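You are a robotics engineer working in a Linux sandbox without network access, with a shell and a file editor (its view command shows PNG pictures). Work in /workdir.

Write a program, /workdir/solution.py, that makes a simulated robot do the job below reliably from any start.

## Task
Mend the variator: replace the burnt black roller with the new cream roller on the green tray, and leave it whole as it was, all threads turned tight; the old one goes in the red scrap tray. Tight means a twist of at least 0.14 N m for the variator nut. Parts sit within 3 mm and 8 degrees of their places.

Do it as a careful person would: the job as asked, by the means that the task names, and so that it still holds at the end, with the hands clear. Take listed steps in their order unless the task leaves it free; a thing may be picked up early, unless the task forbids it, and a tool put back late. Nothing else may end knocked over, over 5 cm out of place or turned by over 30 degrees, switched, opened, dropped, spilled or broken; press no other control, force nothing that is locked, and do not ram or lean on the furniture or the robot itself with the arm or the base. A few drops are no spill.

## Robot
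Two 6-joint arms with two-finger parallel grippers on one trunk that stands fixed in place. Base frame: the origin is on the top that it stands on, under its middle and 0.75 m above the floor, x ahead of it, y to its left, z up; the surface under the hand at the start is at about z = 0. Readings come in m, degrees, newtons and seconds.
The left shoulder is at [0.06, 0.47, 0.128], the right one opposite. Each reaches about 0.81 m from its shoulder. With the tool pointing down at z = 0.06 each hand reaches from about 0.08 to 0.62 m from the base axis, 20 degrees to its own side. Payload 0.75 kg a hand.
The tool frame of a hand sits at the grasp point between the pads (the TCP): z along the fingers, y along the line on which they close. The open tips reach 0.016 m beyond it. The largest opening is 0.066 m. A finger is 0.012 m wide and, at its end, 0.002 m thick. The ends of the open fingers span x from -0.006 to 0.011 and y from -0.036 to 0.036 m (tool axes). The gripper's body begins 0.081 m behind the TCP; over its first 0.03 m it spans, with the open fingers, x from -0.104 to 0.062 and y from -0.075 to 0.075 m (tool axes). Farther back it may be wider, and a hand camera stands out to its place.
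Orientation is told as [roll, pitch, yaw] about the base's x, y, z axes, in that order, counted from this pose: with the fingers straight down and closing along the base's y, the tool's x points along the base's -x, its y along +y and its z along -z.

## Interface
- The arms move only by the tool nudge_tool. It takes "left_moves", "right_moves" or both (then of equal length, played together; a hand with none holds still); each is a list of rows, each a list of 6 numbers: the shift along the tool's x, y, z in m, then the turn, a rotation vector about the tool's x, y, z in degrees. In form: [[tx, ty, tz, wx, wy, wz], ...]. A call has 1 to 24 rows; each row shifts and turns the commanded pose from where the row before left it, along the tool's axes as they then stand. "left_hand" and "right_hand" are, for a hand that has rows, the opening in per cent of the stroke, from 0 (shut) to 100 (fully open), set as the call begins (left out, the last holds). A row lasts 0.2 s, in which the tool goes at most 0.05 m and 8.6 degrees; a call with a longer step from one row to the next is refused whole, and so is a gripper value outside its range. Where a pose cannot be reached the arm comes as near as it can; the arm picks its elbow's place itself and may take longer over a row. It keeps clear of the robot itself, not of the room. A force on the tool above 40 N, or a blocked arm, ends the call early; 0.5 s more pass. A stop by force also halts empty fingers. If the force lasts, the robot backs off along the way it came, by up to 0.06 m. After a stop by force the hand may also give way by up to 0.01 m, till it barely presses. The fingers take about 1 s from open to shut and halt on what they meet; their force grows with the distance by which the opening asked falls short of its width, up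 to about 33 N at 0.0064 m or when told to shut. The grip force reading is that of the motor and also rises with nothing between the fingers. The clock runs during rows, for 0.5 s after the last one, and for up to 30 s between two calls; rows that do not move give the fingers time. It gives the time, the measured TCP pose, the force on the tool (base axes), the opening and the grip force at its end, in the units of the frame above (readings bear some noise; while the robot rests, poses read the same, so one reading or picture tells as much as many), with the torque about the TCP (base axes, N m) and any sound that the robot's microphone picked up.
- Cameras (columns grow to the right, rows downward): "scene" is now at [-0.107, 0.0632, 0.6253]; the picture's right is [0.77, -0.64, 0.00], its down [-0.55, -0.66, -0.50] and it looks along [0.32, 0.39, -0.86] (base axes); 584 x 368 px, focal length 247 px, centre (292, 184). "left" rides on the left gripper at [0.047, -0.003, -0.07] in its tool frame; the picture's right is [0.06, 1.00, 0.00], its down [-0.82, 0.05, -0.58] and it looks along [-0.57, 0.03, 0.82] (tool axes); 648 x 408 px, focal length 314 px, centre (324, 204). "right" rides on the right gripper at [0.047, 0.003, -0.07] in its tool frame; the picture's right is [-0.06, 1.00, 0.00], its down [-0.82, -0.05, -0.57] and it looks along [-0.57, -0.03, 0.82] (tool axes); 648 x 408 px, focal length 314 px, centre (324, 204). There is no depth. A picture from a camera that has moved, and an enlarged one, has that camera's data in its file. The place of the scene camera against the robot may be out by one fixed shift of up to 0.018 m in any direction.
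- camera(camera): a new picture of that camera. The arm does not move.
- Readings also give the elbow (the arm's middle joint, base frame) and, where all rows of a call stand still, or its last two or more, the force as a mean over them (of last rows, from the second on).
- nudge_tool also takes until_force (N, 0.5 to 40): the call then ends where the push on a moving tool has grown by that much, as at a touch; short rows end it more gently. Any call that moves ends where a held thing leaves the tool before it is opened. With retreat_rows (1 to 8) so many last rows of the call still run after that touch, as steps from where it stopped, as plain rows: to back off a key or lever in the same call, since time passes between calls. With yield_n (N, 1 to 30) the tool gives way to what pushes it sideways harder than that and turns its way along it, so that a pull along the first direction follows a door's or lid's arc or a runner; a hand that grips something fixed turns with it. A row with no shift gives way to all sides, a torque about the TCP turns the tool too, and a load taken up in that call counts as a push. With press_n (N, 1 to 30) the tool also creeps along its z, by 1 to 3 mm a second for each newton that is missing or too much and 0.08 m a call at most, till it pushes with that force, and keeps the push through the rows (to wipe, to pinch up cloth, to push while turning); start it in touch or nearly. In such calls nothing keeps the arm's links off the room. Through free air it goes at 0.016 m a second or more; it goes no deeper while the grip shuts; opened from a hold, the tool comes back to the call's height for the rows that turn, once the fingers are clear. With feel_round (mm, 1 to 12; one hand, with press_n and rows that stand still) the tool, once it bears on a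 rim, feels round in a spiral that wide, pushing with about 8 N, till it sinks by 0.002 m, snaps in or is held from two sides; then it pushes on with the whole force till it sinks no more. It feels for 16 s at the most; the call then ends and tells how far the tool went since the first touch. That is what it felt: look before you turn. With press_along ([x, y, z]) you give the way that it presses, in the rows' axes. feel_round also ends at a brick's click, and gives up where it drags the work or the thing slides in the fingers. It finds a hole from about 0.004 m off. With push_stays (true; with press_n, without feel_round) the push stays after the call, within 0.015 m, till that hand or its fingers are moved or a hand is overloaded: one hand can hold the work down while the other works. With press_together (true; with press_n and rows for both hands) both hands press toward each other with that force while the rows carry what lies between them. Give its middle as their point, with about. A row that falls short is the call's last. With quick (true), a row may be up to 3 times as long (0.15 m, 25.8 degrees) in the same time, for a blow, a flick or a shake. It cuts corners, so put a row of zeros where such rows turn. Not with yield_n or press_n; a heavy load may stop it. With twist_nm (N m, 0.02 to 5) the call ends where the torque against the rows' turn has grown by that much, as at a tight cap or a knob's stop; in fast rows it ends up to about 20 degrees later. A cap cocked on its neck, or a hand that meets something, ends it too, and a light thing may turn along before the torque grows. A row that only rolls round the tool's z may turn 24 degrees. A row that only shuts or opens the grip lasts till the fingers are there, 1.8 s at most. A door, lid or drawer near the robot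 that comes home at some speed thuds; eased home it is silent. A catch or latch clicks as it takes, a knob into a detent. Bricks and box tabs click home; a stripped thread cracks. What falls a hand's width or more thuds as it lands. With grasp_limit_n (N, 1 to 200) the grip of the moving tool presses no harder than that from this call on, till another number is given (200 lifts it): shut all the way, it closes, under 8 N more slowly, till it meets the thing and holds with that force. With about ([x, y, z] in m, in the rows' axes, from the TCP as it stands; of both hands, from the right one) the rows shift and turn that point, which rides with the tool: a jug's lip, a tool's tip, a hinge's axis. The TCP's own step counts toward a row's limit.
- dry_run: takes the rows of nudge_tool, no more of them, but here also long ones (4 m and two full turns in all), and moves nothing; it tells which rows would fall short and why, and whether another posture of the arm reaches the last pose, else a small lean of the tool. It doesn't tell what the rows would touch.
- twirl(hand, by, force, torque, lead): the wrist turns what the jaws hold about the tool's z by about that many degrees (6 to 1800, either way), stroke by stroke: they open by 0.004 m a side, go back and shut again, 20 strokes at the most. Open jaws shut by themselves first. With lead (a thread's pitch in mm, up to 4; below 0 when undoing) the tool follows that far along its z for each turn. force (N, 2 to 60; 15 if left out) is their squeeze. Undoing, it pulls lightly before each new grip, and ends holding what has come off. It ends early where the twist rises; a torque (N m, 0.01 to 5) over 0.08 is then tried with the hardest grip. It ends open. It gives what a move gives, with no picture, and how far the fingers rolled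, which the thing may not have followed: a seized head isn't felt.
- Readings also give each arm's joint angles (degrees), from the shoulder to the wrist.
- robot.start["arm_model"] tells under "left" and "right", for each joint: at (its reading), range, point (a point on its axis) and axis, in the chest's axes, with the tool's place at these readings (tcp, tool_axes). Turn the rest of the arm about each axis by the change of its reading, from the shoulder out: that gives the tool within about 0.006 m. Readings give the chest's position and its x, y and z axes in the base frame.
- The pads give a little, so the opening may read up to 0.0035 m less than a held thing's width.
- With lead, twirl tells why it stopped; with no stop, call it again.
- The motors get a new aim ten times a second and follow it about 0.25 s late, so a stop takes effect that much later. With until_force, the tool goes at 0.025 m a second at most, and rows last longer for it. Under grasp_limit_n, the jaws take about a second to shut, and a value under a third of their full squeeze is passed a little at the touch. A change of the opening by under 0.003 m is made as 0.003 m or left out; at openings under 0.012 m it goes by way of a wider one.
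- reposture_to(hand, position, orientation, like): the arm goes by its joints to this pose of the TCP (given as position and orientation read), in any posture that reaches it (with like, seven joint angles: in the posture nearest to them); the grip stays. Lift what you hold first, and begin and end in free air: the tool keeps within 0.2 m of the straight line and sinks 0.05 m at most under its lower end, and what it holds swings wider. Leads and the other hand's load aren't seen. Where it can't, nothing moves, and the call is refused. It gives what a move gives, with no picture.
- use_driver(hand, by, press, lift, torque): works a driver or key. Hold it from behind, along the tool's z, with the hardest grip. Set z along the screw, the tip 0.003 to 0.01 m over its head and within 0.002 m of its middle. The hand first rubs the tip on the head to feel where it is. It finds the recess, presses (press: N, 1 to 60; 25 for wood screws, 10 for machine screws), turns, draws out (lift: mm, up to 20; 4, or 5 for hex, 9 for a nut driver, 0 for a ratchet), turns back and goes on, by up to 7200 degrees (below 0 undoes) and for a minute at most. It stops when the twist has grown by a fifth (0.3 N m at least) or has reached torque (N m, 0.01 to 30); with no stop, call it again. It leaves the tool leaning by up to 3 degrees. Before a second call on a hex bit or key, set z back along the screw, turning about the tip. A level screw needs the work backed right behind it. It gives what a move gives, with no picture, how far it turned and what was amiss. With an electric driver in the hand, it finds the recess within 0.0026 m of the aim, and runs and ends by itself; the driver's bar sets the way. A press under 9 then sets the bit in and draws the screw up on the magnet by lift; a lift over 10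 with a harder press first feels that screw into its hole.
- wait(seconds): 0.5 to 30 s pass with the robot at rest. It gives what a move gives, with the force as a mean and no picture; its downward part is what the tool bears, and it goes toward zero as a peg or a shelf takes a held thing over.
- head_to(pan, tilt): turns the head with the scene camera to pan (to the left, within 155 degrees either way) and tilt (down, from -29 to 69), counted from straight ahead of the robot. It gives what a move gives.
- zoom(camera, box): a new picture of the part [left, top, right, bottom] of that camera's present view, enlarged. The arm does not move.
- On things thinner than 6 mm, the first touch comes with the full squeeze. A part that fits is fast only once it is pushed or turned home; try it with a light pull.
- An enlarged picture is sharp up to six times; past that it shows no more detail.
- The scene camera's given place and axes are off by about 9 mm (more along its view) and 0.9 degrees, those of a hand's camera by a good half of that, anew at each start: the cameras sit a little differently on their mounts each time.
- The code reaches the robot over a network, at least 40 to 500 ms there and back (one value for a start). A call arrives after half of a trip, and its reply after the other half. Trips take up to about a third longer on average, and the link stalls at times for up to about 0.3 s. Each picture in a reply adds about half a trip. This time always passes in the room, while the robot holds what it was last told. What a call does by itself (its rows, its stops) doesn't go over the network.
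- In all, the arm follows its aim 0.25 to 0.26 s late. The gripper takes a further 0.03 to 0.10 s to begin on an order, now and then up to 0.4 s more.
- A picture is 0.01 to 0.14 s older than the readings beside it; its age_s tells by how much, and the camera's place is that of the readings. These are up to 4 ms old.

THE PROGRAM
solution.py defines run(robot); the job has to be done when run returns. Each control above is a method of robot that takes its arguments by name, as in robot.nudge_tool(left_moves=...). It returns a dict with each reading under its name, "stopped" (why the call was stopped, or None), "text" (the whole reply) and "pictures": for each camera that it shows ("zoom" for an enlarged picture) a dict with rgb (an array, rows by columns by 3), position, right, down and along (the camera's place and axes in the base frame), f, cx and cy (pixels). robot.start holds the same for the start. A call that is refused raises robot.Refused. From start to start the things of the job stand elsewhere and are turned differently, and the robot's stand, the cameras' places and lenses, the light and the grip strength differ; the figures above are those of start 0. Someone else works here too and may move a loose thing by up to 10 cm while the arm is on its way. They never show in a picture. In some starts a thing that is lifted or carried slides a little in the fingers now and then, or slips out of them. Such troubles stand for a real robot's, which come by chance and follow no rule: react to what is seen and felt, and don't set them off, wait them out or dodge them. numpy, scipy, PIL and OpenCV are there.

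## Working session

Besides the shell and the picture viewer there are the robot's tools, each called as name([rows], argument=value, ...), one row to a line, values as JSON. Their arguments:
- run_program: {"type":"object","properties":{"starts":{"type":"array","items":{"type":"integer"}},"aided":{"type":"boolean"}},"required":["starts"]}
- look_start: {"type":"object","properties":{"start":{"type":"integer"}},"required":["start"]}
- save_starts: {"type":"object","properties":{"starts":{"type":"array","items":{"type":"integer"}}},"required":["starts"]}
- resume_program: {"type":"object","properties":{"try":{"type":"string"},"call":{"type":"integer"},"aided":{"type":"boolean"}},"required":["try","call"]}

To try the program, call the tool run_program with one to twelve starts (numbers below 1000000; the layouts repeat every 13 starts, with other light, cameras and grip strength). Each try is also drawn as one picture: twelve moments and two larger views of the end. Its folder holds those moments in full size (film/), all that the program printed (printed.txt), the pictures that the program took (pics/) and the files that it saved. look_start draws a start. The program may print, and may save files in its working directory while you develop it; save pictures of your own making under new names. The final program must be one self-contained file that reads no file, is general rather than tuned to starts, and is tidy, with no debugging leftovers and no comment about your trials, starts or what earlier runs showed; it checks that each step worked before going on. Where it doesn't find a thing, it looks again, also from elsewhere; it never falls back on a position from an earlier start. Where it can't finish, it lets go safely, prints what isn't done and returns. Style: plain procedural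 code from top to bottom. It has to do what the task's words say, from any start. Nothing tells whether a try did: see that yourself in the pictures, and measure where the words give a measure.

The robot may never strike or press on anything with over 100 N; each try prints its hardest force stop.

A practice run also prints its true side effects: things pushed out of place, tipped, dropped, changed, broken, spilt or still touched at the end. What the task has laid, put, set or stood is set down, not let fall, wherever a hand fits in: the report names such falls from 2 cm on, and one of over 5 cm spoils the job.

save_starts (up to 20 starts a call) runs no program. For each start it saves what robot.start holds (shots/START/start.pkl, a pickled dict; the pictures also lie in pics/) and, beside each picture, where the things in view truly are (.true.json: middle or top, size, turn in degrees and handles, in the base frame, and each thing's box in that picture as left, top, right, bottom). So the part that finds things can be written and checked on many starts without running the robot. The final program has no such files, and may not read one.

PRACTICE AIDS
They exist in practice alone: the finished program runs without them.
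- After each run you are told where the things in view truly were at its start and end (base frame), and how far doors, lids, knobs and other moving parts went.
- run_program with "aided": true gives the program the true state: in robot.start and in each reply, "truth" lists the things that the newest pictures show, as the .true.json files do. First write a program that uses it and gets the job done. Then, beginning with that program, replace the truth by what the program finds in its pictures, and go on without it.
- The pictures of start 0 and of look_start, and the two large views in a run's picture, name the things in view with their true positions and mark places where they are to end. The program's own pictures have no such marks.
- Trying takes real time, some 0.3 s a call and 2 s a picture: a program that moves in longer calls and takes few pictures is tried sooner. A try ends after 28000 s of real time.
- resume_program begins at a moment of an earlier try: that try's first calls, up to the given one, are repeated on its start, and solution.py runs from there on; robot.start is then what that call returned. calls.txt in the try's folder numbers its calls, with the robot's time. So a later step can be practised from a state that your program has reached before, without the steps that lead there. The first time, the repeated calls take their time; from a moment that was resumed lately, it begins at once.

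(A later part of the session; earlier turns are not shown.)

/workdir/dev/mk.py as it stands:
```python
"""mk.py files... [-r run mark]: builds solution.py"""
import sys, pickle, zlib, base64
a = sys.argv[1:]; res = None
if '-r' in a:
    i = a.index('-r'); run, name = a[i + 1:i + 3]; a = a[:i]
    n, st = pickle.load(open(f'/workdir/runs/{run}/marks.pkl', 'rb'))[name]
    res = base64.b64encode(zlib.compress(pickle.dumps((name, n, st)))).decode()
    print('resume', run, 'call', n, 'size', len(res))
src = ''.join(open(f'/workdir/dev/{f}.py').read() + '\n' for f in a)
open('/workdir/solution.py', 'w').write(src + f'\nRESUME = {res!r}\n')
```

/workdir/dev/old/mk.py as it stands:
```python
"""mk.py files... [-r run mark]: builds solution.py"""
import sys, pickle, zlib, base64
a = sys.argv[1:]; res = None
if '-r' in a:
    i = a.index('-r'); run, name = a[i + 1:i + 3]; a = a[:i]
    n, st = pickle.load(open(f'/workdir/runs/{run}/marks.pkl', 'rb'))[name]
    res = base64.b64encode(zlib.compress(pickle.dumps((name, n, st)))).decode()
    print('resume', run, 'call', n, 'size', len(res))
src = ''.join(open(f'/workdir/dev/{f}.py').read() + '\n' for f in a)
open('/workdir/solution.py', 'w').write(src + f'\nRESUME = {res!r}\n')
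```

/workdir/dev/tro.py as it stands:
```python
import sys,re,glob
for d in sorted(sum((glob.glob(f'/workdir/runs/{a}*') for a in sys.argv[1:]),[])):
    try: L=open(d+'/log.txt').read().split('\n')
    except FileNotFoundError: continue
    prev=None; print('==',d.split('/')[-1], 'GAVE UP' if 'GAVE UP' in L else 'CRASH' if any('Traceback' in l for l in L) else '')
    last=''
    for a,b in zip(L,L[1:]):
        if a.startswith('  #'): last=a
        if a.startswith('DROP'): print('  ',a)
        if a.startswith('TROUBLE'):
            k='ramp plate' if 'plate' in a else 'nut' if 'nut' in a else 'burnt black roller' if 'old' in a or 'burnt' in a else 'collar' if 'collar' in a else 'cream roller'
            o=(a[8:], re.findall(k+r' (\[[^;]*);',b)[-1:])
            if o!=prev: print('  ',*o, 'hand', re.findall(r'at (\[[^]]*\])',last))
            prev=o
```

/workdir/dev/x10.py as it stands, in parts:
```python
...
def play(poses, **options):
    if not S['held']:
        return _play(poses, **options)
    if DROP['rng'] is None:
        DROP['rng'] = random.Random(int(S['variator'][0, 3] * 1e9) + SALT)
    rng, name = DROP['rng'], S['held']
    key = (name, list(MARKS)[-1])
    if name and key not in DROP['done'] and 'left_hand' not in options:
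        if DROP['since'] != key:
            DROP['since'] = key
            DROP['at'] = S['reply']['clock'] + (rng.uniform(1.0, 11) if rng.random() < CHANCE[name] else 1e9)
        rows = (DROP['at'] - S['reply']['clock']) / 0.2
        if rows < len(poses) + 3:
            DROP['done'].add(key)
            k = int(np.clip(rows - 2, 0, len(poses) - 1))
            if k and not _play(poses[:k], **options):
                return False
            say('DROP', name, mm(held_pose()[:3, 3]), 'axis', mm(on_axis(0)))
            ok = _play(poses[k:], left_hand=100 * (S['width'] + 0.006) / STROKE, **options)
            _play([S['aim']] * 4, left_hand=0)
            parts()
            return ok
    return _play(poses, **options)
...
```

```bash
cd /workdir && cp solution.py dev/old/final44.py && cp dev/[a-i]_*.py dev/old/v42/ && ls runs/044_start107 runs/044_start107/pics | head -20; grep -n -i -E "slip|left the|thud|stopped" runs/044_start107/calls.txt | head -20 | cut -c1-200; sed -n 225,300p runs/044_start107/calls.txt | cut -c1-150
```

```text
runs/044_start107:
calls.txt
film
film.png
pics
printed.txt
solution.py

runs/044_start107/pics:
000_left.json
000_left.png
000_right.json
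000_right.png
000_scene.json
000_scene.png
003_scene.json
003_scene.png
006_left.json
006_left.png
009_left.json
225 331.1 s nudge_tool
226 331.4 s zoom
227 332.1 s zoom
228 333.6 s nudge_tool
229 334.6 s nudge_tool
230 335.6 s nudge_tool
231 336.7 s nudge_tool
232 337.7 s nudge_tool
233 338.8 s nudge_tool
234 339.8 s nudge_tool
235 340.9 s nudge_tool
236 341.9 s nudge_tool
237 343.0 s nudge_tool
238 344.0 s nudge_tool
239 345.0 s nudge_tool
240 346.0 s nudge_tool
241 347.1 s nudge_tool
242 348.9 s nudge_tool
243 351.2 s nudge_tool
244 351.5 s zoom
245 352.1 s zoom
246 353.6 s reposture_to
247 354.8 s nudge_tool
248 356.4 s nudge_tool
249 357.8 s nudge_tool
250 358.8 s nudge_tool
251 359.8 s nudge_tool
252 360.2 s zoom
253 361.7 s nudge_tool
254 363.6 s nudge_tool
255 364.8 s nudge_tool
256 365.1 s zoom
257 367.5 s nudge_tool
258 367.9 s zoom
259 369.4 s nudge_tool
260 370.4 s nudge_tool
261 371.4 s nudge_tool
262 372.5 s nudge_tool
263 374.5 s nudge_tool
264 376.8 s nudge_tool
265 377.1 s zoom
266 380.3 s nudge_tool
267 381.4 s reposture_to
268 383.1 s nudge_tool
269 384.6 s nudge_tool
270 386.1 s nudge_tool
271 387.8 s nudge_tool
272 388.1 s camera
273 389.6 s zoom
274 390.4 s zoom
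275 391.1 s zoom
276 394.3 s zoom
277 394.9 s zoom
278 395.6 s zoom
279 398.4 s zoom
280 399.1 s zoom
281 399.8 s zoom
282 402.6 s zoom
283 403.2 s zoom
284 403.8 s zoom
285 406.4 s nudge_tool
286 408.1 s nudge_tool
287 408.4 s camera
288 409.9 s zoom
289 410.6 s zoom
290 411.3 s zoom
291 414.4 s zoom
292 415.1 s zoom
293 415.7 s zoom
294 418.9 s zoom
295 419.6 s zoom
296 420.3 s zoom
297 423.1 s zoom
298 423.9 s zoom
299 424.4 s zoom
300 426.3 s nudge_tool
```

View /workdir/runs/044_start107/film.png

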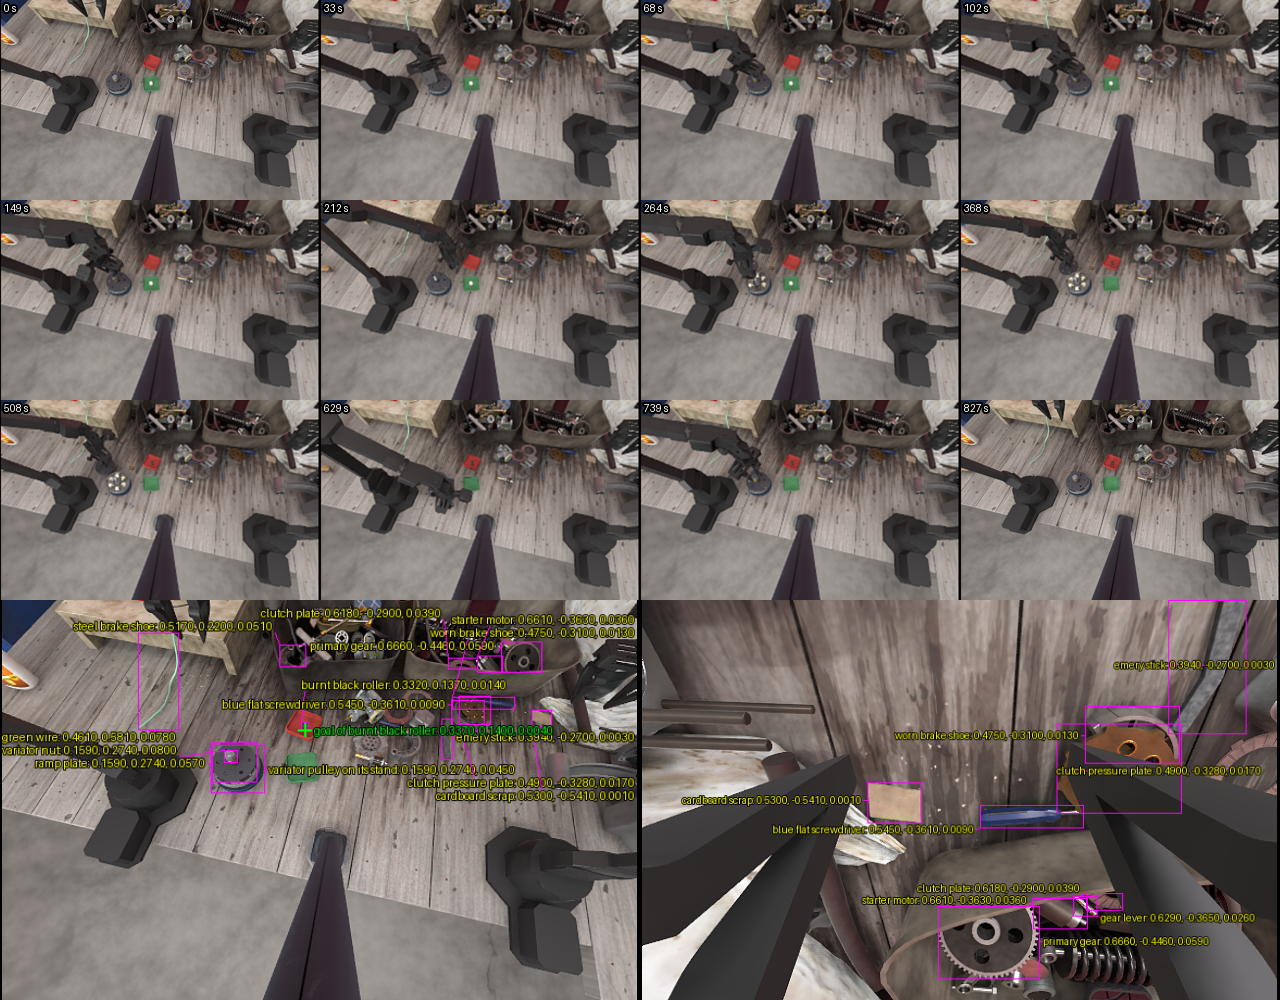

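```bash
cd /workdir && sed -i "s/^CHANCE = .*/CHANCE = dict({'nut': 0.4, 'collar': 0.4, 'plate': 1.0, 'old roller': 0.15, 'new roller': 0.15})/; s/rng.uniform(1.0, 11)/rng.uniform(1.0, 8)/" dev/x10.py && python dev/mk.py a_head b_geom c_arm d_shapes e_find f_job h_run dbg z_dev x10
```

```text
(no output)
```

run_program(starts=[85,86,87,88,89,90,91,92,93,94], aided=true)

```text
start 85: the program ran to its end; ended at 465 s after 323 calls; force stops 0; side effects: none; picture: runs/045_start85/film.png
truly, at the start (base frame, m): variator pulley on its stand middle [0.3, 0.346, 0.045], turned -86.0 degrees; cream roller middle [0.225, 0.081, 0.014], turned -166.0 degrees; ramp plate middle [0.3, 0.346, 0.057], turned -86.0 degrees; spacer collar middle [0.3, 0.346, 0.069], turned -86.0 degrees; variator nut middle [0.3, 0.346, 0.08], turned -86.0 degrees; scrap top [0.363, 0.151, 0.004], turned -88.0 degrees; clutch pressure plate middle [0.49, -0.328, 0.017], turned -80.0 degrees; cardboard scrap middle [0.53, -0.541, 0.001], turned -90.0 degrees; blue flat screwdriver middle [0.545, -0.361, 0.009], turned 93.0 degrees; worn brake shoe middle [0.475, -0.31, 0.013], turned 38.0 degrees; emery stick middle [0.394, -0.27, 0.003], turned 8.0 degrees; green wire middle [0.461, 0.581, 0.078]; gear lever middle [0.629, -0.365, 0.026], turned -88.0 degrees; primary gear middle [0.666, -0.446, 0.059], turned -12.0 degrees; starter motor middle [0.661, -0.363, 0.036], turned -117.0 degrees; clutch plate middle [0.618, -0.29, 0.039], turned -72.0 degrees
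truly, at the end (base frame, m): variator pulley on its stand middle [0.3, 0.346, 0.045], turned -86.0 degrees; cream roller middle [0.303, 0.31, 0.04], turned -86.0 degrees; cream roller middle [0.225, 0.081, 0.014], turned -166.0 degrees; ramp plate middle [0.3, 0.346, 0.057], turned -86.0 degrees; spacer collar middle [0.3, 0.346, 0.069], turned -86.0 degrees; variator nut middle [0.208, 0.32, 0.007], turned -115.0 degrees; scrap top [0.363, 0.151, 0.004], turned -88.0 degrees; clutch pressure plate middle [0.49, -0.328, 0.017], turned -80.0 degrees; cardboard scrap middle [0.53, -0.541, 0.001], turned -90.0 degrees; blue flat screwdriver middle [0.545, -0.361, 0.009], turned 93.0 degrees; worn brake shoe middle [0.475, -0.31, 0.013], turned 38.0 degrees; emery stick middle [0.394, -0.27, 0.003], turned 8.0 degrees; green wire middle [0.461, 0.581, 0.078]; gear lever middle [0.629, -0.365, 0.026], turned -88.0 degrees; primary gear middle [0.666, -0.446, 0.059], turned -12.0 degrees; starter motor middle [0.661, -0.363, 0.036], turned -117.0 degrees
Could not take off the nut yet: the nut slipped out of the fingers
Could not take off the nut yet: the nut slipped out of the fingers
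Could not take off the nut yet: the nut is not where it was
Could not take off the nut yet: the nut is not where it was
Could not take off the nut yet: the nut is not where it was
Could not take off the nut yet: the nut is not where it was
Could not take off the nut yet: the nut is not where it was
GAVE UP

start 86: the program ran to its end; ended at 1763 s after 1443 calls; force stops 0; side effects: none; picture: runs/045_start86/film.png
truly, at the start (base frame, m): variator pulley on its stand middle [0.138, 0.31, 0.045], turned -72.0 degrees; cream roller middle [0.19, 0.104, 0.014], turned 167.0 degrees; ramp plate middle [0.138, 0.31, 0.057], turned -72.0 degrees; variator nut middle [0.138, 0.31, 0.08], turned -72.0 degrees; scrap top [0.334, 0.153, 0.004], turned -82.0 degrees; clutch pressure plate middle [0.49, -0.328, 0.017], turned -80.0 degrees; cardboard scrap middle [0.53, -0.541, 0.001], turned -90.0 degrees; blue flat screwdriver middle [0.545, -0.361, 0.009], turned 93.0 degrees; worn brake shoe middle [0.475, -0.31, 0.013], turned 38.0 degrees; emery stick middle [0.394, -0.27, 0.003], turned 8.0 degrees; gear lever middle [0.629, -0.365, 0.026], turned -88.0 degrees; primary gear middle [0.666, -0.446, 0.059], turned -12.0 degrees; starter motor middle [0.661, -0.363, 0.036], turned -117.0 degrees; clutch plate middle [0.618, -0.29, 0.039], turned -72.0 degrees; float bowl middle [0.425, -0.187, 0.018], turned -120.0 degrees; finned cylinder middle [0.688, -0.445, 0.022], turned 105.0 degrees
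truly, at the end (base frame, m): variator pulley on its stand middle [0.138, 0.31, 0.045], turned -72.0 degrees; cream roller middle [0.19, 0.104, 0.014], turned 167.0 degrees; ramp plate middle [0.137, 0.311, 0.072], turned -73.0 degrees; spacer collar middle [0.239, 0.389, 0.005], turned -35.0 degrees; variator nut middle [0.066, 0.209, 0.007], turned 0.0 degrees; scrap top [0.334, 0.153, 0.004], turned -82.0 degrees; clutch pressure plate middle [0.49, -0.328, 0.017], turned -80.0 degrees; cardboard scrap middle [0.53, -0.541, 0.001], turned -90.0 degrees; blue flat screwdriver middle [0.545, -0.361, 0.009], turned 93.0 degrees; worn brake shoe middle [0.475, -0.31, 0.013], turned 38.0 degrees; emery stick middle [0.394, -0.27, 0.003], turned 8.0 degrees; gear lever middle [0.629, -0.365, 0.026], turned -88.0 degrees; primary gear middle [0.666, -0.446, 0.059], turned -12.0 degrees; starter motor middle [0.661, -0.363, 0.036], turned -117.0 degrees; clutch plate middle [0.618, -0.29, 0.039], turned -72.0 degrees; float bowl middle [0.425, -0.187, 0.018], turned -120.0 degrees
truly, parts that move: air screw turns from 0 (shut) to 1440 (open) degrees: -0 at the start, -0 to -0 on the way, -0 at the end
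Could not take off the collar yet: the collar slipped out of the fingers
Could not take off the ramp plate yet: the plate slipped out of the fingers
Could not take off the ramp plate yet: the plate is nowhere to be seen
Could not take off the ramp plate yet: the plate is nowhere to be seen
Could not take off the ramp plate yet: the plate is nowhere to be seen
Could not take off the ramp plate yet: the plate is nowhere to be seen
Could not take off the ramp plate yet: the plate is nowhere to be seen
Could not take off the ramp plate yet: the plate is nowhere to be seen
GAVE UP

start 87: the program ran to its end; ended at 431 s after 285 calls; force stops 0; side effects: none; picture: runs/045_start87/film.png
truly, at the start (base frame, m): variator pulley on its stand middle [0.283, 0.322, 0.045], turned -55.0 degrees; cream roller middle [0.231, 0.112, 0.014], turned -166.0 degrees; ramp plate middle [0.283, 0.322, 0.057], turned -55.0 degrees; variator nut middle [0.283, 0.322, 0.08], turned -55.0 degrees; scrap top [0.354, 0.161, 0.004], turned -90.0 degrees; clutch pressure plate middle [0.49, -0.328, 0.017], turned -80.0 degrees; cardboard scrap middle [0.53, -0.541, 0.001], turned -90.0 degrees; blue flat screwdriver middle [0.545, -0.361, 0.009], turned 93.0 degrees; worn brake shoe middle [0.475, -0.31, 0.013], turned 38.0 degrees; emery stick middle [0.394, -0.27, 0.003], turned 8.0 degrees; gear lever middle [0.629, -0.365, 0.026], turned -88.0 degrees; primary gear middle [0.666, -0.446, 0.059], turned -12.0 degrees; starter motor middle [0.661, -0.363, 0.036], turned -117.0 degrees; clutch plate middle [0.618, -0.29, 0.039], turned -72.0 degrees; float bowl middle [0.425, -0.187, 0.018], turned -120.0 degrees; finned cylinder middle [0.688, -0.445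, 0.022], turned 105.0 degrees
truly, at the end (base frame, m): variator pulley on its stand middle [0.283, 0.322, 0.045], turned -55.0 degrees; cream roller middle [0.231, 0.112, 0.014], turned -166.0 degrees; ramp plate middle [0.283, 0.322, 0.057], turned -55.0 degrees; spacer collar middle [0.283, 0.322, 0.069], turned -55.0 degrees; variator nut middle [0.054, 0.19, 0.007], turned -35.0 degrees; scrap top [0.354, 0.161, 0.004], turned -90.0 degrees; clutch pressure plate middle [0.49, -0.328, 0.017], turned -80.0 degrees; cardboard scrap middle [0.53, -0.541, 0.001], turned -90.0 degrees; blue flat screwdriver middle [0.545, -0.361, 0.009], turned 93.0 degrees; worn brake shoe middle [0.475, -0.31, 0.013], turned 38.0 degrees; emery stick middle [0.394, -0.27, 0.003], turned 8.0 degrees; gear lever middle [0.629, -0.365, 0.026], turned -88.0 degrees; primary gear middle [0.666, -0.446, 0.059], turned -12.0 degrees; starter motor middle [0.661, -0.363, 0.036], turned -117.0 degrees; clutch plate middle [0.618, -0.29, 0.039], turned -72.0 degrees; float bowl middle [0.425, -0.187, 0.018], turned -120.0 degrees
Could not take off the nut yet: the nut slipped out of the fingers
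Could not take off the nut yet: the nut is not where it was
Could not take off the nut yet: the nut is not where it was
Could not take off the nut yet: the nut is not where it was
Could not take off the nut yet: the fingers met something above the nut
Could not take off the nut yet: the nut is not where it was
Could not take off the nut yet: the fingers met something above the nut
GAVE UP

start 88: the program ran to its end; ended at 1144 s after 880 calls; force stops 0; side effects: none; picture: runs/045_start88/film.png
truly, at the start (base frame, m): variator pulley on its stand middle [0.18, 0.317, 0.045], turned -77.0 degrees; cream roller middle [0.208, 0.111, 0.014], turned -165.0 degrees; ramp plate middle [0.18, 0.317, 0.057], turned -77.0 degrees; variator nut middle [0.18, 0.317, 0.08], turned -77.0 degrees; scrap top [0.325, 0.141, 0.004], turned 177.0 degrees; clutch pressure plate middle [0.49, -0.328, 0.017], turned -80.0 degrees; cardboard scrap middle [0.53, -0.541, 0.001], turned -90.0 degrees; blue flat screwdriver middle [0.545, -0.361, 0.009], turned 93.0 degrees; worn brake shoe middle [0.475, -0.31, 0.013], turned 38.0 degrees; emery stick middle [0.394, -0.27, 0.003], turned 8.0 degrees; gear lever middle [0.629, -0.365, 0.026], turned -88.0 degrees; primary gear middle [0.666, -0.446, 0.059], turned -12.0 degrees; starter motor middle [0.661, -0.363, 0.036], turned -117.0 degrees; green wire middle [0.461, 0.581, 0.078]; clutch plate middle [0.618, -0.29, 0.039], turned -72.0 degrees; float bowl middle [0.425, -0.187, 0.018], turned -120.0 degrees
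truly, at the end (base frame, m): variator pulley on its stand middle [0.18, 0.322, 0.045], turned -77.0 degrees; cream roller middle [0.208, 0.111, 0.014], turned -165.0 degrees; ramp plate middle [0.18, 0.321, 0.057], turned -76.0 degrees; spacer collar middle [0.18, 0.321, 0.069], turned -76.0 degrees; variator nut middle [0.05, 0.189, 0.013], turned -95.0 degrees; scrap top [0.325, 0.141, 0.004], turned 177.0 degrees; clutch pressure plate middle [0.49, -0.328, 0.017], turned -80.0 degrees; cardboard scrap middle [0.53, -0.541, 0.001], turned -90.0 degrees; blue flat screwdriver middle [0.545, -0.361, 0.009], turned 93.0 degrees; worn brake shoe middle [0.475, -0.31, 0.013], turned 38.0 degrees; emery stick middle [0.394, -0.27, 0.003], turned 8.0 degrees; gear lever middle [0.629, -0.365, 0.026], turned -88.0 degrees; primary gear middle [0.666, -0.446, 0.059], turned -12.0 degrees; starter motor middle [0.661, -0.363, 0.036], turned -117.0 degrees; green wire middle [0.461, 0.581, 0.078]; clutch plate middle [0.618, -0.29, 0.039], turned -72.0 degrees
truly, parts that move: fuel tap lever turns from 0 (shut) to 90 (open) degrees: 0 at the start, 0 to 0 on the way, 0 at the end; choke lever turns from 0 (shut) to 45 (open) degrees: -0 at the start, -0 to -0 on the way, -0 at the end; idle screw turns from 0 (shut) to 1440 (open) degrees: -0 at the start, -0 to -0 on the way, -0 at the end; air screw turns from 0 (shut) to 1440 (open) degrees: -0 at the start, -0 to -0 on the way, -0 at the end
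Could not take off the nut yet: the nut slipped out of the fingers
Could not take off the nut yet: the fingers met something above the nut
Could not take off the nut yet: the fingers met something above the nut
Could not take off the nut yet: the nut is nowhere to be seen
Could not take off the nut yet: the nut is nowhere to be seen
Could not take off the nut yet: the nut is nowhere to be seen
Could not take off the nut yet: the nut is nowhere to be seen
GAVE UP

start 89: the program did not end by itself; ended at 1533 s after 1328 calls; force stops 0; side effects: none; picture: runs/045_start89/film.png
truly, at the start (base frame, m): variator pulley on its stand middle [0.202, 0.303, 0.045], turned -103.0 degrees; cream roller middle [0.23, 0.087, 0.014], turned -168.0 degrees; ramp plate middle [0.202, 0.303, 0.057], turned -103.0 degrees; variator nut middle [0.202, 0.303, 0.08], turned -103.0 degrees; scrap top [0.353, 0.156, 0.004], turned -97.0 degrees; clutch pressure plate middle [0.49, -0.328, 0.017], turned -80.0 degrees; cardboard scrap middle [0.53, -0.541, 0.001], turned -90.0 degrees; blue flat screwdriver middle [0.545, -0.361, 0.009], turned 93.0 degrees; worn brake shoe middle [0.475, -0.31, 0.013], turned 38.0 degrees; green wire middle [0.461, 0.581, 0.078]; emery stick middle [0.394, -0.27, 0.003], turned 8.0 degrees; gear lever middle [0.629, -0.365, 0.026], turned -88.0 degrees; primary gear middle [0.666, -0.446, 0.059], turned -12.0 degrees; starter motor middle [0.661, -0.363, 0.036], turned -117.0 degrees; clutch plate middle [0.618, -0.29, 0.039], turned -72.0 degrees; float bowl middle [0.425, -0.187, 0.018], turned -120.0 degrees
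truly, at the end (base frame, m): variator pulley on its stand middle [0.202, 0.303, 0.045], turned -103.0 degrees; cream roller middle [0.23, 0.087, 0.014], turned -168.0 degrees; ramp plate middle [0.192, 0.3, 0.088], turned -96.0 degrees; spacer collar middle [0.107, 0.283, 0.005], turned -34.0 degrees; variator nut middle [0.279, 0.401, 0.007], turned 7.0 degrees; scrap top [0.353, 0.156, 0.004], turned -97.0 degrees; clutch pressure plate middle [0.49, -0.328, 0.017], turned -80.0 degrees; steel brake shoe middle [0.517, 0.22, 0.051], turned 45.0 degrees; cardboard scrap middle [0.53, -0.541, 0.001], turned -90.0 degrees; blue flat screwdriver middle [0.545, -0.361, 0.009], turned 93.0 degrees; green wire middle [0.461, 0.581, 0.078]; worn brake shoe middle [0.475, -0.31, 0.013], turned 38.0 degrees; red scrap tray middle [0.353, 0.156, 0.009], turned -97.0 degrees; emery stick middle [0.394, -0.27, 0.003], turned 8.0 degrees; ignition coil middle [0.524, 0.168, 0.037], turned -128.0 degrees; gear lever middle [0.629, -0.365, 0.026], turned -88.0 degrees
truly, parts that move: fuel tap lever turns from 0 (shut) to 90 (open) degrees: 0 at the start, 0 to 0 on the way, 0 at the end; choke lever turns from 0 (shut) to 45 (open) degrees: -0 at the start, -0 to -0 on the way, -0 at the end; air screw turns from 0 (shut) to 1440 (open) degrees: -0 at the start, -0 to -0 on the way, -0 at the end
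Could not take off the collar yet: the collar slipped out of the fingers
Could not take off the collar yet: the collar slipped out of the fingers
Could not take off the ramp plate yet: the plate slipped out of the fingers
Could not take off the ramp plate yet: the plate slipped out of the fingers
Could not take off the ramp plate yet: the plate is nowhere to be seen
Could not take off the ramp plate yet: the plate is nowhere to be seen
Could not take off the ramp plate yet: the plate is nowhere to be seen
Could not take off the ramp plate yet: the plate is nowhere to be seen

start 90: the program ran to its end; ended at 300 s after 254 calls; force stops 0; side effects: none; picture: runs/045_start90/film.png
truly, at the start (base frame, m): variator pulley on its stand middle [0.208, 0.314, 0.045], turned -40.0 degrees; cream roller middle [0.219, 0.117, 0.014], turned -151.0 degrees; ramp plate middle [0.208, 0.314, 0.057], turned -40.0 degrees; variator nut middle [0.208, 0.314, 0.08], turned -40.0 degrees; scrap top [0.357, 0.148, 0.004], turned -80.0 degrees; clutch pressure plate middle [0.49, -0.328, 0.017], turned -80.0 degrees; cardboard scrap middle [0.53, -0.541, 0.001], turned -90.0 degrees; blue flat screwdriver middle [0.545, -0.361, 0.009], turned 93.0 degrees; worn brake shoe middle [0.475, -0.31, 0.013], turned 38.0 degrees; green wire middle [0.461, 0.581, 0.078]; emery stick middle [0.394, -0.27, 0.003], turned 8.0 degrees; gear lever middle [0.629, -0.365, 0.026], turned -88.0 degrees; primary gear middle [0.666, -0.446, 0.059], turned -12.0 degrees; starter motor middle [0.661, -0.363, 0.036], turned -117.0 degrees; clutch plate middle [0.618, -0.29, 0.039], turned -72.0 degrees; float bowl middle [0.425, -0.187, 0.018], turned -120.0 degrees
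truly, at the end (base frame, m): variator pulley on its stand middle [0.208, 0.314, 0.045], turned -40.0 degrees; cream roller middle [0.219, 0.117, 0.014], turned -151.0 degrees; ramp plate middle [0.208, 0.314, 0.057], turned -40.0 degrees; spacer collar middle [0.208, 0.314, 0.069], turned -40.0 degrees; variator nut middle [0.212, 0.351, 0.064], turned 172.0 degrees; scrap top [0.357, 0.148, 0.004], turned -80.0 degrees; clutch pressure plate middle [0.49, -0.328, 0.017], turned -80.0 degrees; cardboard scrap middle [0.53, -0.541, 0.001], turned -90.0 degrees; blue flat screwdriver middle [0.545, -0.361, 0.009], turned 93.0 degrees; worn brake shoe middle [0.475, -0.31, 0.013], turned 38.0 degrees; green wire middle [0.461, 0.581, 0.078]; emery stick middle [0.394, -0.27, 0.003], turned 8.0 degrees; gear lever middle [0.629, -0.365, 0.026], turned -88.0 degrees; primary gear middle [0.666, -0.446, 0.059], turned -12.0 degrees; starter motor middle [0.661, -0.363, 0.036], turned -117.0 degrees; clutch plate middle [0.618, -0.29, 0.039], turned -72.0 degrees
Could not take off the nut yet: the nut slipped out of the fingers
Could not take off the nut yet: the nut is not where it was
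Could not take off the nut yet: the nut is not where it was
Could not take off the nut yet: the nut is not where it was
Could not take off the nut yet: the nut is not where it was
Could not take off the nut yet: the nut is not where it was
Could not take off the nut yet: the nut is not where it was
GAVE UP

start 91: the program ran to its end; ended at 727 s after 630 calls; force stops 0; side effects: none; picture: runs/045_start91/film.png
truly, at the start (base frame, m): variator pulley on its stand middle [0.315, 0.287, 0.045], turned -69.0 degrees; cream roller middle [0.209, 0.096, 0.014], turned -172.0 degrees; ramp plate middle [0.315, 0.287, 0.057], turned -69.0 degrees; spacer collar middle [0.315, 0.287, 0.069], turned -69.0 degrees; variator nut middle [0.315, 0.287, 0.08], turned -69.0 degrees; scrap top [0.326, 0.139, 0.004], turned -93.0 degrees; clutch pressure plate middle [0.49, -0.328, 0.017], turned -80.0 degrees; cardboard scrap middle [0.53, -0.541, 0.001], turned -90.0 degrees; blue flat screwdriver middle [0.545, -0.361, 0.009], turned 93.0 degrees; worn brake shoe middle [0.475, -0.31, 0.013], turned 38.0 degrees; emery stick middle [0.394, -0.27, 0.003], turned 8.0 degrees; gear lever middle [0.629, -0.365, 0.026], turned -88.0 degrees; primary gear middle [0.666, -0.446, 0.059], turned -12.0 degrees; starter motor middle [0.661, -0.363, 0.036], turned -117.0 degrees; clutch plate middle [0.618, -0.29, 0.039], turned -72.0 degrees; float bowl middle [0.425, -0.187, 0.018], turned -120.0 degrees
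truly, at the end (base frame, m): variator pulley on its stand middle [0.315, 0.287, 0.045], turned -69.0 degrees; cream roller middle [0.327, 0.254, 0.04], turned -69.0 degrees; cream roller middle [0.35, 0.281, 0.04], turned -10.0 degrees; cream roller middle [0.337, 0.315, 0.04], turned 51.0 degrees; cream roller middle [0.302, 0.32, 0.04], turned 111.0 degrees; cream roller middle [0.28, 0.292, 0.04], turned 171.0 degrees; cream roller middle [0.292, 0.259, 0.04], turned -129.0 degrees; ramp plate middle [0.227, 0.386, 0.007], turned -82.0 degrees; spacer collar middle [0.175, 0.506, 0.005], turned -90.0 degrees; variator nut middle [0.196, 0.239, 0.007], turned -28.0 degrees; burnt black roller middle [0.322, 0.138, 0.014], turned 0.0 degrees; scrap top [0.326, 0.139, 0.004], turned -93.0 degrees; clutch pressure plate middle [0.49, -0.328, 0.017], turned -80.0 degrees; cardboard scrap middle [0.53, -0.541, 0.001], turned -90.0 degrees; blue flat screwdriver middle [0.545, -0.361, 0.009], turned 93.0 degrees; worn brake shoe middle [0.475, -0.31, 0.013], turned 38.0 degrees
truly, parts that move: choke lever turns from 0 (shut) to 45 (open) degrees: -0 at the start, -0 to -0 on the way, -0 at the end; fuel tap lever turns from 0 (shut) to 90 (open) degrees: 0 at the start, 0 to 0 on the way, 0 at the end
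Could not take off the collar yet: the collar slipped out of the fingers
Could not take off the collar yet: the collar slipped out of the fingers
Could not take off the collar yet: the collar slipped out of the fingers
Could not take off the ramp plate yet: the plate slipped out of the fingers
Could not put on the ramp plate yet: the plate slipped out of the fingers
Could not put on the ramp plate yet: the plate slipped out of the fingers
Could not put on the ramp plate yet: the plate slipped out of the fingers
Could not put on the ramp plate yet: the plate slipped out of the fingers
Could not put on the ramp plate yet: the plate slipped out of the fingers
Could not put on the ramp plate yet: the plate slipped out of the fingers
Could not put on the ramp plate yet: the plate slipped out of the fingers
GAVE UP

start 92: the program ran to its end; ended at 2353 s after 1612 calls; force stops 0; side effects: none; picture: runs/045_start92/film.png
truly, at the start (base frame, m): variator pulley on its stand middle [0.305, 0.31, 0.045], turned -86.0 degrees; cream roller middle [0.207, 0.102, 0.014], turned 156.0 degrees; ramp plate middle [0.305, 0.31, 0.057], turned -86.0 degrees; spacer collar middle [0.305, 0.31, 0.069], turned -86.0 degrees; variator nut middle [0.305, 0.31, 0.08], turned -86.0 degrees; scrap top [0.359, 0.154, 0.004], turned -173.0 degrees; clutch pressure plate middle [0.49, -0.328, 0.017], turned -80.0 degrees; cardboard scrap middle [0.53, -0.541, 0.001], turned -90.0 degrees; blue flat screwdriver middle [0.545, -0.361, 0.009], turned 93.0 degrees; worn brake shoe middle [0.475, -0.31, 0.013], turned 38.0 degrees; emery stick middle [0.394, -0.27, 0.003], turned 8.0 degrees; green wire middle [0.461, 0.581, 0.078]; gear lever middle [0.629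, -0.365, 0.026], turned -88.0 degrees; primary gear middle [0.666, -0.446, 0.059], turned -12.0 degrees; steel brake shoe middle [0.517, 0.22, 0.051], turned 45.0 degrees; red scrap tray middle [0.359, 0.154, 0.009], turned -173.0 degrees
truly, at the end (base frame, m): variator pulley on its stand middle [0.305, 0.31, 0.045], turned -86.0 degrees; cream roller middle [0.307, 0.275, 0.04], turned -86.0 degrees; cream roller middle [0.272, 0.326, 0.04], turned 154.0 degrees; cream roller middle [0.275, 0.29, 0.04], turned -146.0 degrees; ramp plate middle [0.304, 0.312, 0.072], turned -87.0 degrees; spacer collar middle [0.262, 0.439, 0.005], turned -67.0 degrees; variator nut middle [0.178, 0.295, 0.007], turned -28.0 degrees; burnt black roller middle [0.352, 0.154, 0.014], turned -2.0 degrees; scrap top [0.359, 0.154, 0.004], turned -173.0 degrees; clutch pressure plate middle [0.49, -0.328, 0.017], turned -80.0 degrees; cardboard scrap middle [0.53, -0.541, 0.001], turned -90.0 degrees; blue flat screwdriver middle [0.545, -0.361, 0.009], turned 93.0 degrees; worn brake shoe middle [0.475, -0.31, 0.013], turned 38.0 degrees; emery stick middle [0.394, -0.27, 0.003], turned 8.0 degrees; green wire middle [0.461, 0.581, 0.078]; gear lever middle [0.629, -0.365, 0.026], turned -88.0 degrees
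truly, parts that move: fuel tap lever turns from 0 (shut) to 90 (open) degrees: 0 at the start, 0 to 0 on the way, 0 at the end; choke lever turns from 0 (shut) to 45 (open) degrees: -0 at the start, -0 to -0 on the way, -0 at the end; air screw turns from 0 (shut) to 1440 (open) degrees: -0 at the start, -0 to -0 on the way, -0 at the end
Could not take off the collar yet: the collar slipped out of the fingers
Could not take off the ramp plate yet: the plate slipped out of the fingers
Could not take off the ramp plate yet: the plate slipped out of the fingers
Could not put on the ramp plate yet: the plate slipped out of the fingers
Could not put on the ramp plate yet: the plate is nowhere to be seen
Could not put on the ramp plate yet: the plate is nowhere to be seen
Could not put on the ramp plate yet: the plate is nowhere to be seen
Could not put on the ramp plate yet: the plate is nowhere to be seen
Could not put on the ramp plate yet: the plate is nowhere to be seen
Could not put on the ramp plate yet: the plate is nowhere to be seen
GAVE UP

start 93: the program ran to its end; ended at 334 s after 229 calls; force stops 0; side effects: none; picture: runs/045_start93/film.png
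truly, at the start (base frame, m): variator pulley on its stand middle [0.29, 0.28, 0.045], turned -89.0 degrees; cream roller middle [0.208, 0.126, 0.014], turned -155.0 degrees; ramp plate middle [0.29, 0.28, 0.057], turned -89.0 degrees; variator nut middle [0.29, 0.28, 0.08], turned -89.0 degrees; scrap top [0.351, 0.14, 0.004], turned 97.0 degrees; green wire middle [0.461, 0.581, 0.078]; clutch pressure plate middle [0.49, -0.328, 0.017], turned -80.0 degrees; cardboard scrap middle [0.53, -0.541, 0.001], turned -90.0 degrees; blue flat screwdriver middle [0.545, -0.361, 0.009], turned 93.0 degrees; worn brake shoe middle [0.475, -0.31, 0.013], turned 38.0 degrees; emery stick middle [0.394, -0.27, 0.003], turned 8.0 degrees; gear lever middle [0.629, -0.365, 0.026], turned -88.0 degrees; primary gear middle [0.666, -0.446, 0.059], turned -12.0 degrees; starter motor middle [0.661, -0.363, 0.036], turned -117.0 degrees; clutch plate middle [0.618, -0.29, 0.039], turned -72.0 degrees; float bowl middle [0.425, -0.187, 0.018], turned -120.0 degrees
truly, at the end (base frame, m): 
Could not take off the nut yet: the nut slipped out of the fingers
Could not take off the nut yet: the fingers met something above the nut
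Could not take off the nut yet: the fingers met something above the nut
Could not take off the nut yet: the fingers met something above the nut
Could not take off the nut yet: the fingers met something above the nut
Could not take off the nut yet: the fingers met something above the nut
Could not take off the nut yet: the fingers met something above the nut
GAVE UP

start 94: the program ran to its end; ended at 1889 s after 1429 calls; force stops 0; side effects: none; picture: runs/045_start94/film.png
truly, at the start (base frame, m): variator pulley on its stand middle [0.159, 0.274, 0.045], turned -101.0 degrees; cream roller middle [0.204, 0.113, 0.014], turned -159.0 degrees; ramp plate middle [0.159, 0.274, 0.057], turned -101.0 degrees; variator nut middle [0.159, 0.274, 0.08], turned -101.0 degrees; scrap top [0.337, 0.14, 0.004], turned -101.0 degrees; clutch pressure plate middle [0.49, -0.328, 0.017], turned -80.0 degrees; cardboard scrap middle [0.53, -0.541, 0.001], turned -90.0 degrees; blue flat screwdriver middle [0.545, -0.361, 0.009], turned 93.0 degrees; worn brake shoe middle [0.475, -0.31, 0.013], turned 38.0 degrees; green wire middle [0.461, 0.581, 0.078]; emery stick middle [0.394, -0.27, 0.003], turned 8.0 degrees; gear lever middle [0.629, -0.365, 0.026], turned -88.0 degrees; primary gear middle [0.666, -0.446, 0.059], turned -12.0 degrees; starter motor middle [0.661, -0.363, 0.036], turned -117.0 degrees; clutch plate middle [0.618, -0.29, 0.039], turned -72.0 degrees; float bowl middle [0.425, -0.187, 0.018], turned -120.0 degrees
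truly, at the end (base frame, m): variator pulley on its stand middle [0.159, 0.274, 0.045], turned -101.0 degrees; cream roller middle [0.153, 0.239, 0.04], turned -101.0 degrees; cream roller middle [0.186, 0.251, 0.04], turned -41.0 degrees; cream roller middle [0.125, 0.263, 0.04], turned -157.0 degrees; ramp plate middle [0.144, 0.291, 0.083], turned -110.0 degrees; spacer collar middle [0.281, 0.306, 0.005], turned -75.0 degrees; variator nut middle [0.065, 0.181, 0.007], turned -56.0 degrees; burnt black roller middle [0.328, 0.136, 0.014], turned 3.0 degrees; scrap top [0.337, 0.14, 0.004], turned -101.0 degrees; clutch pressure plate middle [0.49, -0.328, 0.017], turned -80.0 degrees; cardboard scrap middle [0.53, -0.541, 0.001], turned -90.0 degrees; blue flat screwdriver middle [0.545, -0.361, 0.009], turned 93.0 degrees; worn brake shoe middle [0.475, -0.31, 0.013], turned 38.0 degrees; green wire middle [0.461, 0.581, 0.078]; emery stick middle [0.394, -0.27, 0.003], turned 8.0 degrees; gear lever middle [0.629, -0.365, 0.026], turned -88.0 degrees
truly, parts that move: choke lever turns from 0 (shut) to 45 (open) degrees: -0 at the start, -0 to -0 on the way, -0 at the end; air screw turns from 0 (shut) to 1440 (open) degrees: -0 at the start, -0 to -0 on the way, -0 at the end
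Could not take off the ramp plate yet: the plate slipped out of the fingers
Could not take off the ramp plate yet: the plate slipped out of the fingers
Could not put on the ramp plate yet: the plate slipped out of the fingers
Could not put on the ramp plate yet: the plate slipped out of the fingers
Could not put on the ramp plate yet: the plate is nowhere to be seen
Could not put on the ramp plate yet: the plate is nowhere to be seen
Could not put on the ramp plate yet: the plate is nowhere to be seen
Could not put on the ramp plate yet: the plate is nowhere to be seen
Could not put on the ramp plate yet: the plate is nowhere to be seen
GAVE UP
```

```bash
cd /workdir && cp dev/old/final44.py solution.py && python dev/tro.py 045 | cut -c1-170
```

```text
== 045_start85 GAVE UP
   DROP nut [300.6, 348.0, 94.6] axis [301.8, 345.6, 0.0]
   take off the nut the nut slipped out of the fingers ['[281.0, 372.0, 59.0] -131.0 180'] hand ['[301.6, 347.3, 121.2]']
   DROP nut [210.0, 316.9, 59.9] axis [301.8, 345.6, 0.0]
   take off the nut the nut slipped out of the fingers ['[208.0, 320.0, 7.0] -115.0 180'] hand ['[39.9, 195.1, 64.0]']
   take off the nut the nut is not where it was ['[208.0, 320.0, 7.0] -115.0 180'] hand ['[202.2, 315.1, 35.9]']
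== 045_start86 GAVE UP
   DROP collar [240.2, 390.8, 10.9] axis [142.3, 312.0, 0.0]
   take off the collar the collar slipped out of the fingers ['[239.0, 389.0, 5.0] -35.0 0'] hand ['[243.8, 389.4, 25.3]']
   DROP plate [140.6, 315.3, 74.0] axis [141.9, 312.3, 0.0]
   take off the ramp plate the plate slipped out of the fingers ['[137.0, 311.0, 72.0] -73.0 14'] hand ['[141.6, 311.4, 118.2]']
   take off the ramp plate the plate is nowhere to be seen ['[137.0, 311.0, 72.0] -73.0 14'] hand ['[346.1, 131.8, 171.5]']
== 045_start87 GAVE UP
   DROP nut [284.5, 331.4, 90.0] axis [287.9, 329.0, 0.0]
   take off the nut the nut slipped out of the fingers ['[258.0, 347.0, 59.0] -79.0 180'] hand ['[284.8, 330.4, 114.9]']
   take off the nut the nut is not where it was ['[53.0, 200.0, 7.0] -35.0 180'] hand ['[58.1, 209.0, 34.2]']
   take off the nut the fingers met something above the nut ['[53.0, 199.0, 7.0] -35.0 180'] hand ['[57.1, 209.5, 29.7]']
   take off the nut the nut is not where it was [] hand ['[57.7, 208.4, 33.2]']
   take off the nut the fingers met something above the nut ['[54.0, 194.0, 7.0] -35.0 180'] hand ['[57.8, 205.9, 29.5]']
== 045_start88 GAVE UP
   DROP nut [242.0, 242.3, 46.5] axis [180.0, 316.6, 0.0]
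   take off the nut the nut slipped out of the fingers ['[215.0, 249.0, 7.0] 110.0 180'] hand ['[258.0, 223.5, 63.0]']
   take off the nut the fingers met something above the nut ['[215.0, 249.0, 7.0] 110.0 180'] hand ['[212.0, 241.1, 24.8]']
   take off the nut the nut is nowhere to be seen ['[50.0, 189.0, 13.0] -95.0 93'] hand ['[344.8, 493.5, 175.6]']
== 045_start89 
   DROP collar [199.0, 305.0, 95.6] axis [201.1, 302.1, 0.0]
   take off the collar the collar slipped out of the fingers ['[203.0, 304.0, 69.0] -104.0 0'] hand ['[79.7, 270.9, 66.5]']
   DROP collar [135.3, 287.5, 75.8] axis [201.1, 302.1, 0.0]
   take off the collar the collar slipped out of the fingers ['[107.0, 283.0, 5.0] -34.0 180'] hand ['[79.7, 272.3, 65.3]']
   DROP plate [198.8, 305.5, 94.7] axis [201.1, 301.9, 0.0]
   take off the ramp plate the plate slipped out of the fingers ['[202.0, 303.0, 57.0] -102.0 0'] hand ['[125.9, 180.7, 74.0]']
   DROP plate [194.6, 299.5, 107.0] axis [201.1, 301.9, 0.0]
   take off the ramp plate the plate slipped out of the fingers ['[192.0, 300.0, 88.0] -96.0 44'] hand ['[124.5, 181.0, 74.0]']
   take off the ramp plate the plate is nowhere to be seen ['[192.0, 300.0, 88.0] -96.0 44'] hand ['[343.5, 490.6, 175.4]']
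== 045_start90 GAVE UP
   DROP nut [199.2, 312.4, 107.8] axis [200.5, 305.9, 0.0]
   take off the nut the nut slipped out of the fingers ['[212.0, 351.0, 64.0] 172.0 102'] hand ['[267.6, 410.6, 64.6]']
   take off the nut the nut is not where it was ['[212.0, 351.0, 64.0] 172.0 102'] hand ['[206.9, 346.8, 95.5]']
== 045_start91 GAVE UP
   DROP collar [313.5, 291.0, 78.8] axis [316.6, 288.6, 0.0]
   take off the collar the collar slipped out of the fingers ['[315.0, 287.0, 69.0] -64.0 0'] hand ['[317.0, 287.8, 113.2]']
   DROP collar [313.4, 290.2, 78.9] axis [316.6, 288.6, 0.0]
   DROP collar [287.4, 343.6, 76.4] axis [316.6, 288.6, 0.0]
   take off the collar the collar slipped out of the fingers ['[175.0, 506.0, 5.0] -90.0 0'] hand ['[256.4, 401.2, 67.0]']
   DROP plate [242.0, 406.7, 52.0] axis [316.4, 288.6, 0.0]
   take off the ramp plate the plate slipped out of the fingers ['[240.0, 406.0, 7.0] -52.0 0'] hand ['[247.2, 404.3, 43.6]']
   DROP plate [237.2, 409.1, 25.3] axis [316.5, 289.1, 0.0]
   put on the ramp plate the plate slipped out of the fingers ['[235.0, 407.0, 7.0] -52.0 0'] hand ['[313.6, 291.7, 130.2]']
   DROP plate [315.8, 289.6, 86.8] axis [316.3, 289.0, 0.0]
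   put on the ramp plate the plate slipped out of the fingers ['[315.0, 287.0, 57.0] -68.0 0'] hand ['[318.2, 287.7, 100.6]']
   DROP plate [300.4, 313.9, 111.4] axis [316.3, 289.0, 0.0]
   put on the ramp plate the plate slipped out of the fingers ['[244.0, 383.0, 7.0] -32.0 0'] hand ['[244.5, 405.7, 97.1]']
   DROP plate [265.1, 359.6, 90.2] axis [316.4, 289.2, 0.0]
   put on the ramp plate the plate slipped out of the fingers ['[242.0, 381.0, 7.0] -82.0 0'] hand ['[314.6, 292.4, 129.4]']
   DROP plate [237.9, 385.0, 12.0] axis [316.6, 289.0, 0.0]
   put on the ramp plate the plate slipped out of the fingers ['[236.0, 383.0, 7.0] -82.0 0'] hand ['[243.1, 382.5, 47.7]']
   DROP plate [233.6, 387.2, 24.5] axis [316.5, 289.0, 0.0]
   put on the ramp plate the plate slipped out of the fingers ['[231.0, 385.0, 7.0] -82.0 0'] hand ['[314.5, 292.0, 130.2]']
   DROP plate [229.2, 389.1, 24.9] axis [316.4, 288.9, 0.0]
   put on the ramp plate the plate slipped out of the fingers ['[227.0, 386.0, 7.0] -82.0 0'] hand ['[313.2, 292.1, 130.4]']
== 045_start92 GAVE UP
   DROP collar [260.0, 431.1, 26.7] axis [304.9, 313.3, 0.0]
   take off the collar the collar slipped out of the fingers ['[262.0, 439.0, 5.0] -67.0 0'] hand ['[262.7, 429.6, 31.6]']
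   DROP plate [188.1, 256.1, 78.0] axis [304.5, 313.4, 0.0]
   take off the ramp plate the plate slipped out of the fingers ['[187.0, 250.0, 15.0] -114.0 9'] hand ['[115.7, 220.3, 67.6]']
   DROP plate [76.8, 191.9, 36.2] axis [304.5, 313.4, 0.0]
   take off the ramp plate the plate slipped out of the fingers ['[70.0, 182.0, 7.0] -37.0 0'] hand ['[77.8, 186.2, 52.4]']
   DROP plate [303.1, 315.0, 99.9] axis [304.6, 313.7, 0.0]
   put on the ramp plate the plate slipped out of the fingers ['[304.0, 312.0, 72.0] -87.0 13'] hand ['[302.6, 312.4, 106.7]']
   put on the ramp plate the plate is nowhere to be seen ['[304.0, 312.0, 72.0] -87.0 13'] hand ['[51.4, 134.3, 173.4]']
== 045_start93 GAVE UP
   DROP nut [235.4, 272.9, 76.4] axis [293.2, 282.8, 0.0]
   take off the nut the nut slipped out of the fingers ['[189.0, 256.0, 7.0] -159.0 180'] hand ['[168.4, 261.9, 66.0]']
   take off the nut the fingers met something above the nut ['[191.0, 253.0, 10.0] -157.0 157'] hand ['[190.5, 256.4, 31.1]']
   take off the nut the fingers met something above the nut ['[190.0, 255.0, 8.0] -159.0 172'] hand ['[189.2, 257.0, 31.5]']
   take off the nut the fingers met something above the nut ['[192.0, 253.0, 8.0] -159.0 170'] hand ['[190.2, 257.0, 31.7]']
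   take off the nut the fingers met something above the nut ['[193.0, 252.0, 8.0] -160.0 170'] hand ['[190.5, 257.9, 32.3]']
   take off the nut the fingers met something above the nut ['[196.0, 250.0, 9.0] -160.0 166'] hand ['[192.4, 256.0, 31.8]']
   take off the nut the fingers met something above the nut ['[199.0, 247.0, 8.0] -160.0 171'] hand ['[196.5, 252.0, 31.9]']
== 045_start94 GAVE UP
   DROP plate [184.9, 318.8, 114.3] axis [158.9, 280.3, 0.0]
   take off the ramp plate the plate slipped out of the fingers ['[218.0, 362.0, 28.0] -81.0 24'] hand ['[245.6, 405.8, 66.7]']
   DROP plate [260.6, 407.1, 37.8] axis [158.9, 280.3, 0.0]
   take off the ramp plate the plate slipped out of the fingers ['[250.0, 402.0, 7.0] -143.0 0'] hand ['[245.3, 407.5, 62.9]']
   DROP plate [242.6, 405.8, 21.3] axis [157.8, 280.1, 0.0]
   put on the ramp plate the plate slipped out of the fingers ['[243.0, 406.0, 7.0] -142.0 0'] hand ['[247.4, 404.7, 45.8]']
   DROP plate [153.7, 285.2, 109.6] axis [158.0, 280.3, 0.0]
   put on the ramp plate the plate slipped out of the fingers ['[144.0, 291.0, 83.0] -110.0 43'] hand ['[159.4, 282.1, 121.1]']
   put on the ramp plate the plate is nowhere to be seen ['[144.0, 291.0, 83.0] -110.0 43'] hand ['[350.4, 488.3, 175.7]']
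```

```bash
cd /workdir && for r in 85 87; do echo == $r; dev/L 045_start$r 150 'DROP' | grep -E "^(MATCH|FOUND|TROUBLE|DROP)" | head -24; done
```

```text
== 85
DROP nut [300.6,348.0,94.6] axis [301.8,345.6,0.0]
TROUBLE take off the nut the nut slipped out of the fingers
MATCH nut nut upside down [282.6,372.8,52.2] y0 margin 0.13
FOUND nut nut upside down [282.3,374.4,55.0] y0 margin 0.20
DROP nut [210.0,316.9,59.9] axis [301.8,345.6,0.0]
TROUBLE take off the nut the nut slipped out of the fingers
MATCH nut nut on its side [-50.7,307.5,-0.9] y109 margin -0.17
MATCH nut nut on its side [-52.6,279.8,0.3] y-12 margin -0.31
MATCH nut nut [-57.5,305.1,-7.6] y0 margin -0.33
MATCH nut nut [302.8,342.7,70.8] y37 margin -0.21
MATCH nut nut on its side [154.5,91.4,3.5] y-60 margin -0.29
MATCH nut nut [95.4,310.2,-5.8] y32 margin -0.29
MATCH nut nut on its side [-34.3,293.4,-7.9] y-87 margin -0.23
MATCH nut nut on its side [-49.3,289.0,-3.3] y104 margin -0.30
MATCH nut nut on its side [-51.5,197.7,-3.3] y3 margin -0.32
MATCH nut nut on its side [146.4,105.9,0.6] y93 margin -0.16
MATCH nut nut on its side [159.7,101.3,3.9] y66 margin -0.26
MATCH nut nut upside down [18.7,8.4,-0.8] y-0 margin -0.31
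MATCH nut nut on its side [51.0,297.5,-7.4] y-90 margin -0.14
MATCH nut nut on its side [77.3,297.6,-5.4] y-89 margin -0.14
MATCH nut nut on its side [26.8,297.1,-10.1] y-85 margin -0.24
MATCH nut nut upside down [224.1,71.6,-2.5] y0 margin -0.20
MATCH nut nut on its side [226.1,71.4,-1.0] y-44 margin -0.23
MATCH nut nut [221.9,75.9,4.0] y10 margin -0.23
== 87
DROP nut [284.5,331.4,90.0] axis [287.9,329.0,0.0]
TROUBLE take off the nut the nut slipped out of the fingers
MATCH nut nut upside down [264.7,355.3,52.4] y-0 margin 0.13
FOUND nut nut upside down [262.6,355.0,54.6] y0 margin 0.19
MATCH nut nut upside down [68.6,203.0,-0.1] y0 margin 0.16
FOUND nut nut upside down [67.5,204.6,-0.5] y-0 margin 0.14
TROUBLE take off the nut the nut is not where it was
MATCH nut nut upside down [68.1,203.7,0.3] y-0 margin 0.15
FOUND nut nut upside down [68.2,204.6,1.5] y0 margin 0.16
TROUBLE take off the nut the nut is not where it was
MATCH nut nut upside down [68.0,204.0,0.2] y-0 margin 0.15
FOUND nut nut upside down [67.8,204.4,0.0] y-0 margin 0.13
TROUBLE take off the nut the nut is not where it was
MATCH nut nut upside down [67.9,203.9,-0.1] y-0 margin 0.17
FOUND nut nut upside down [67.5,204.1,0.0] y-0 margin 0.14
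TROUBLE take off the nut the fingers met something above the nut
TROUBLE take off the nut the nut is not where it was
MATCH nut nut upside down [68.2,198.5,0.2] y-0 margin 0.17
FOUND nut nut upside down [68.9,198.5,3.4] y-0 margin 0.24
TROUBLE take off the nut the fingers met something above the nut
```

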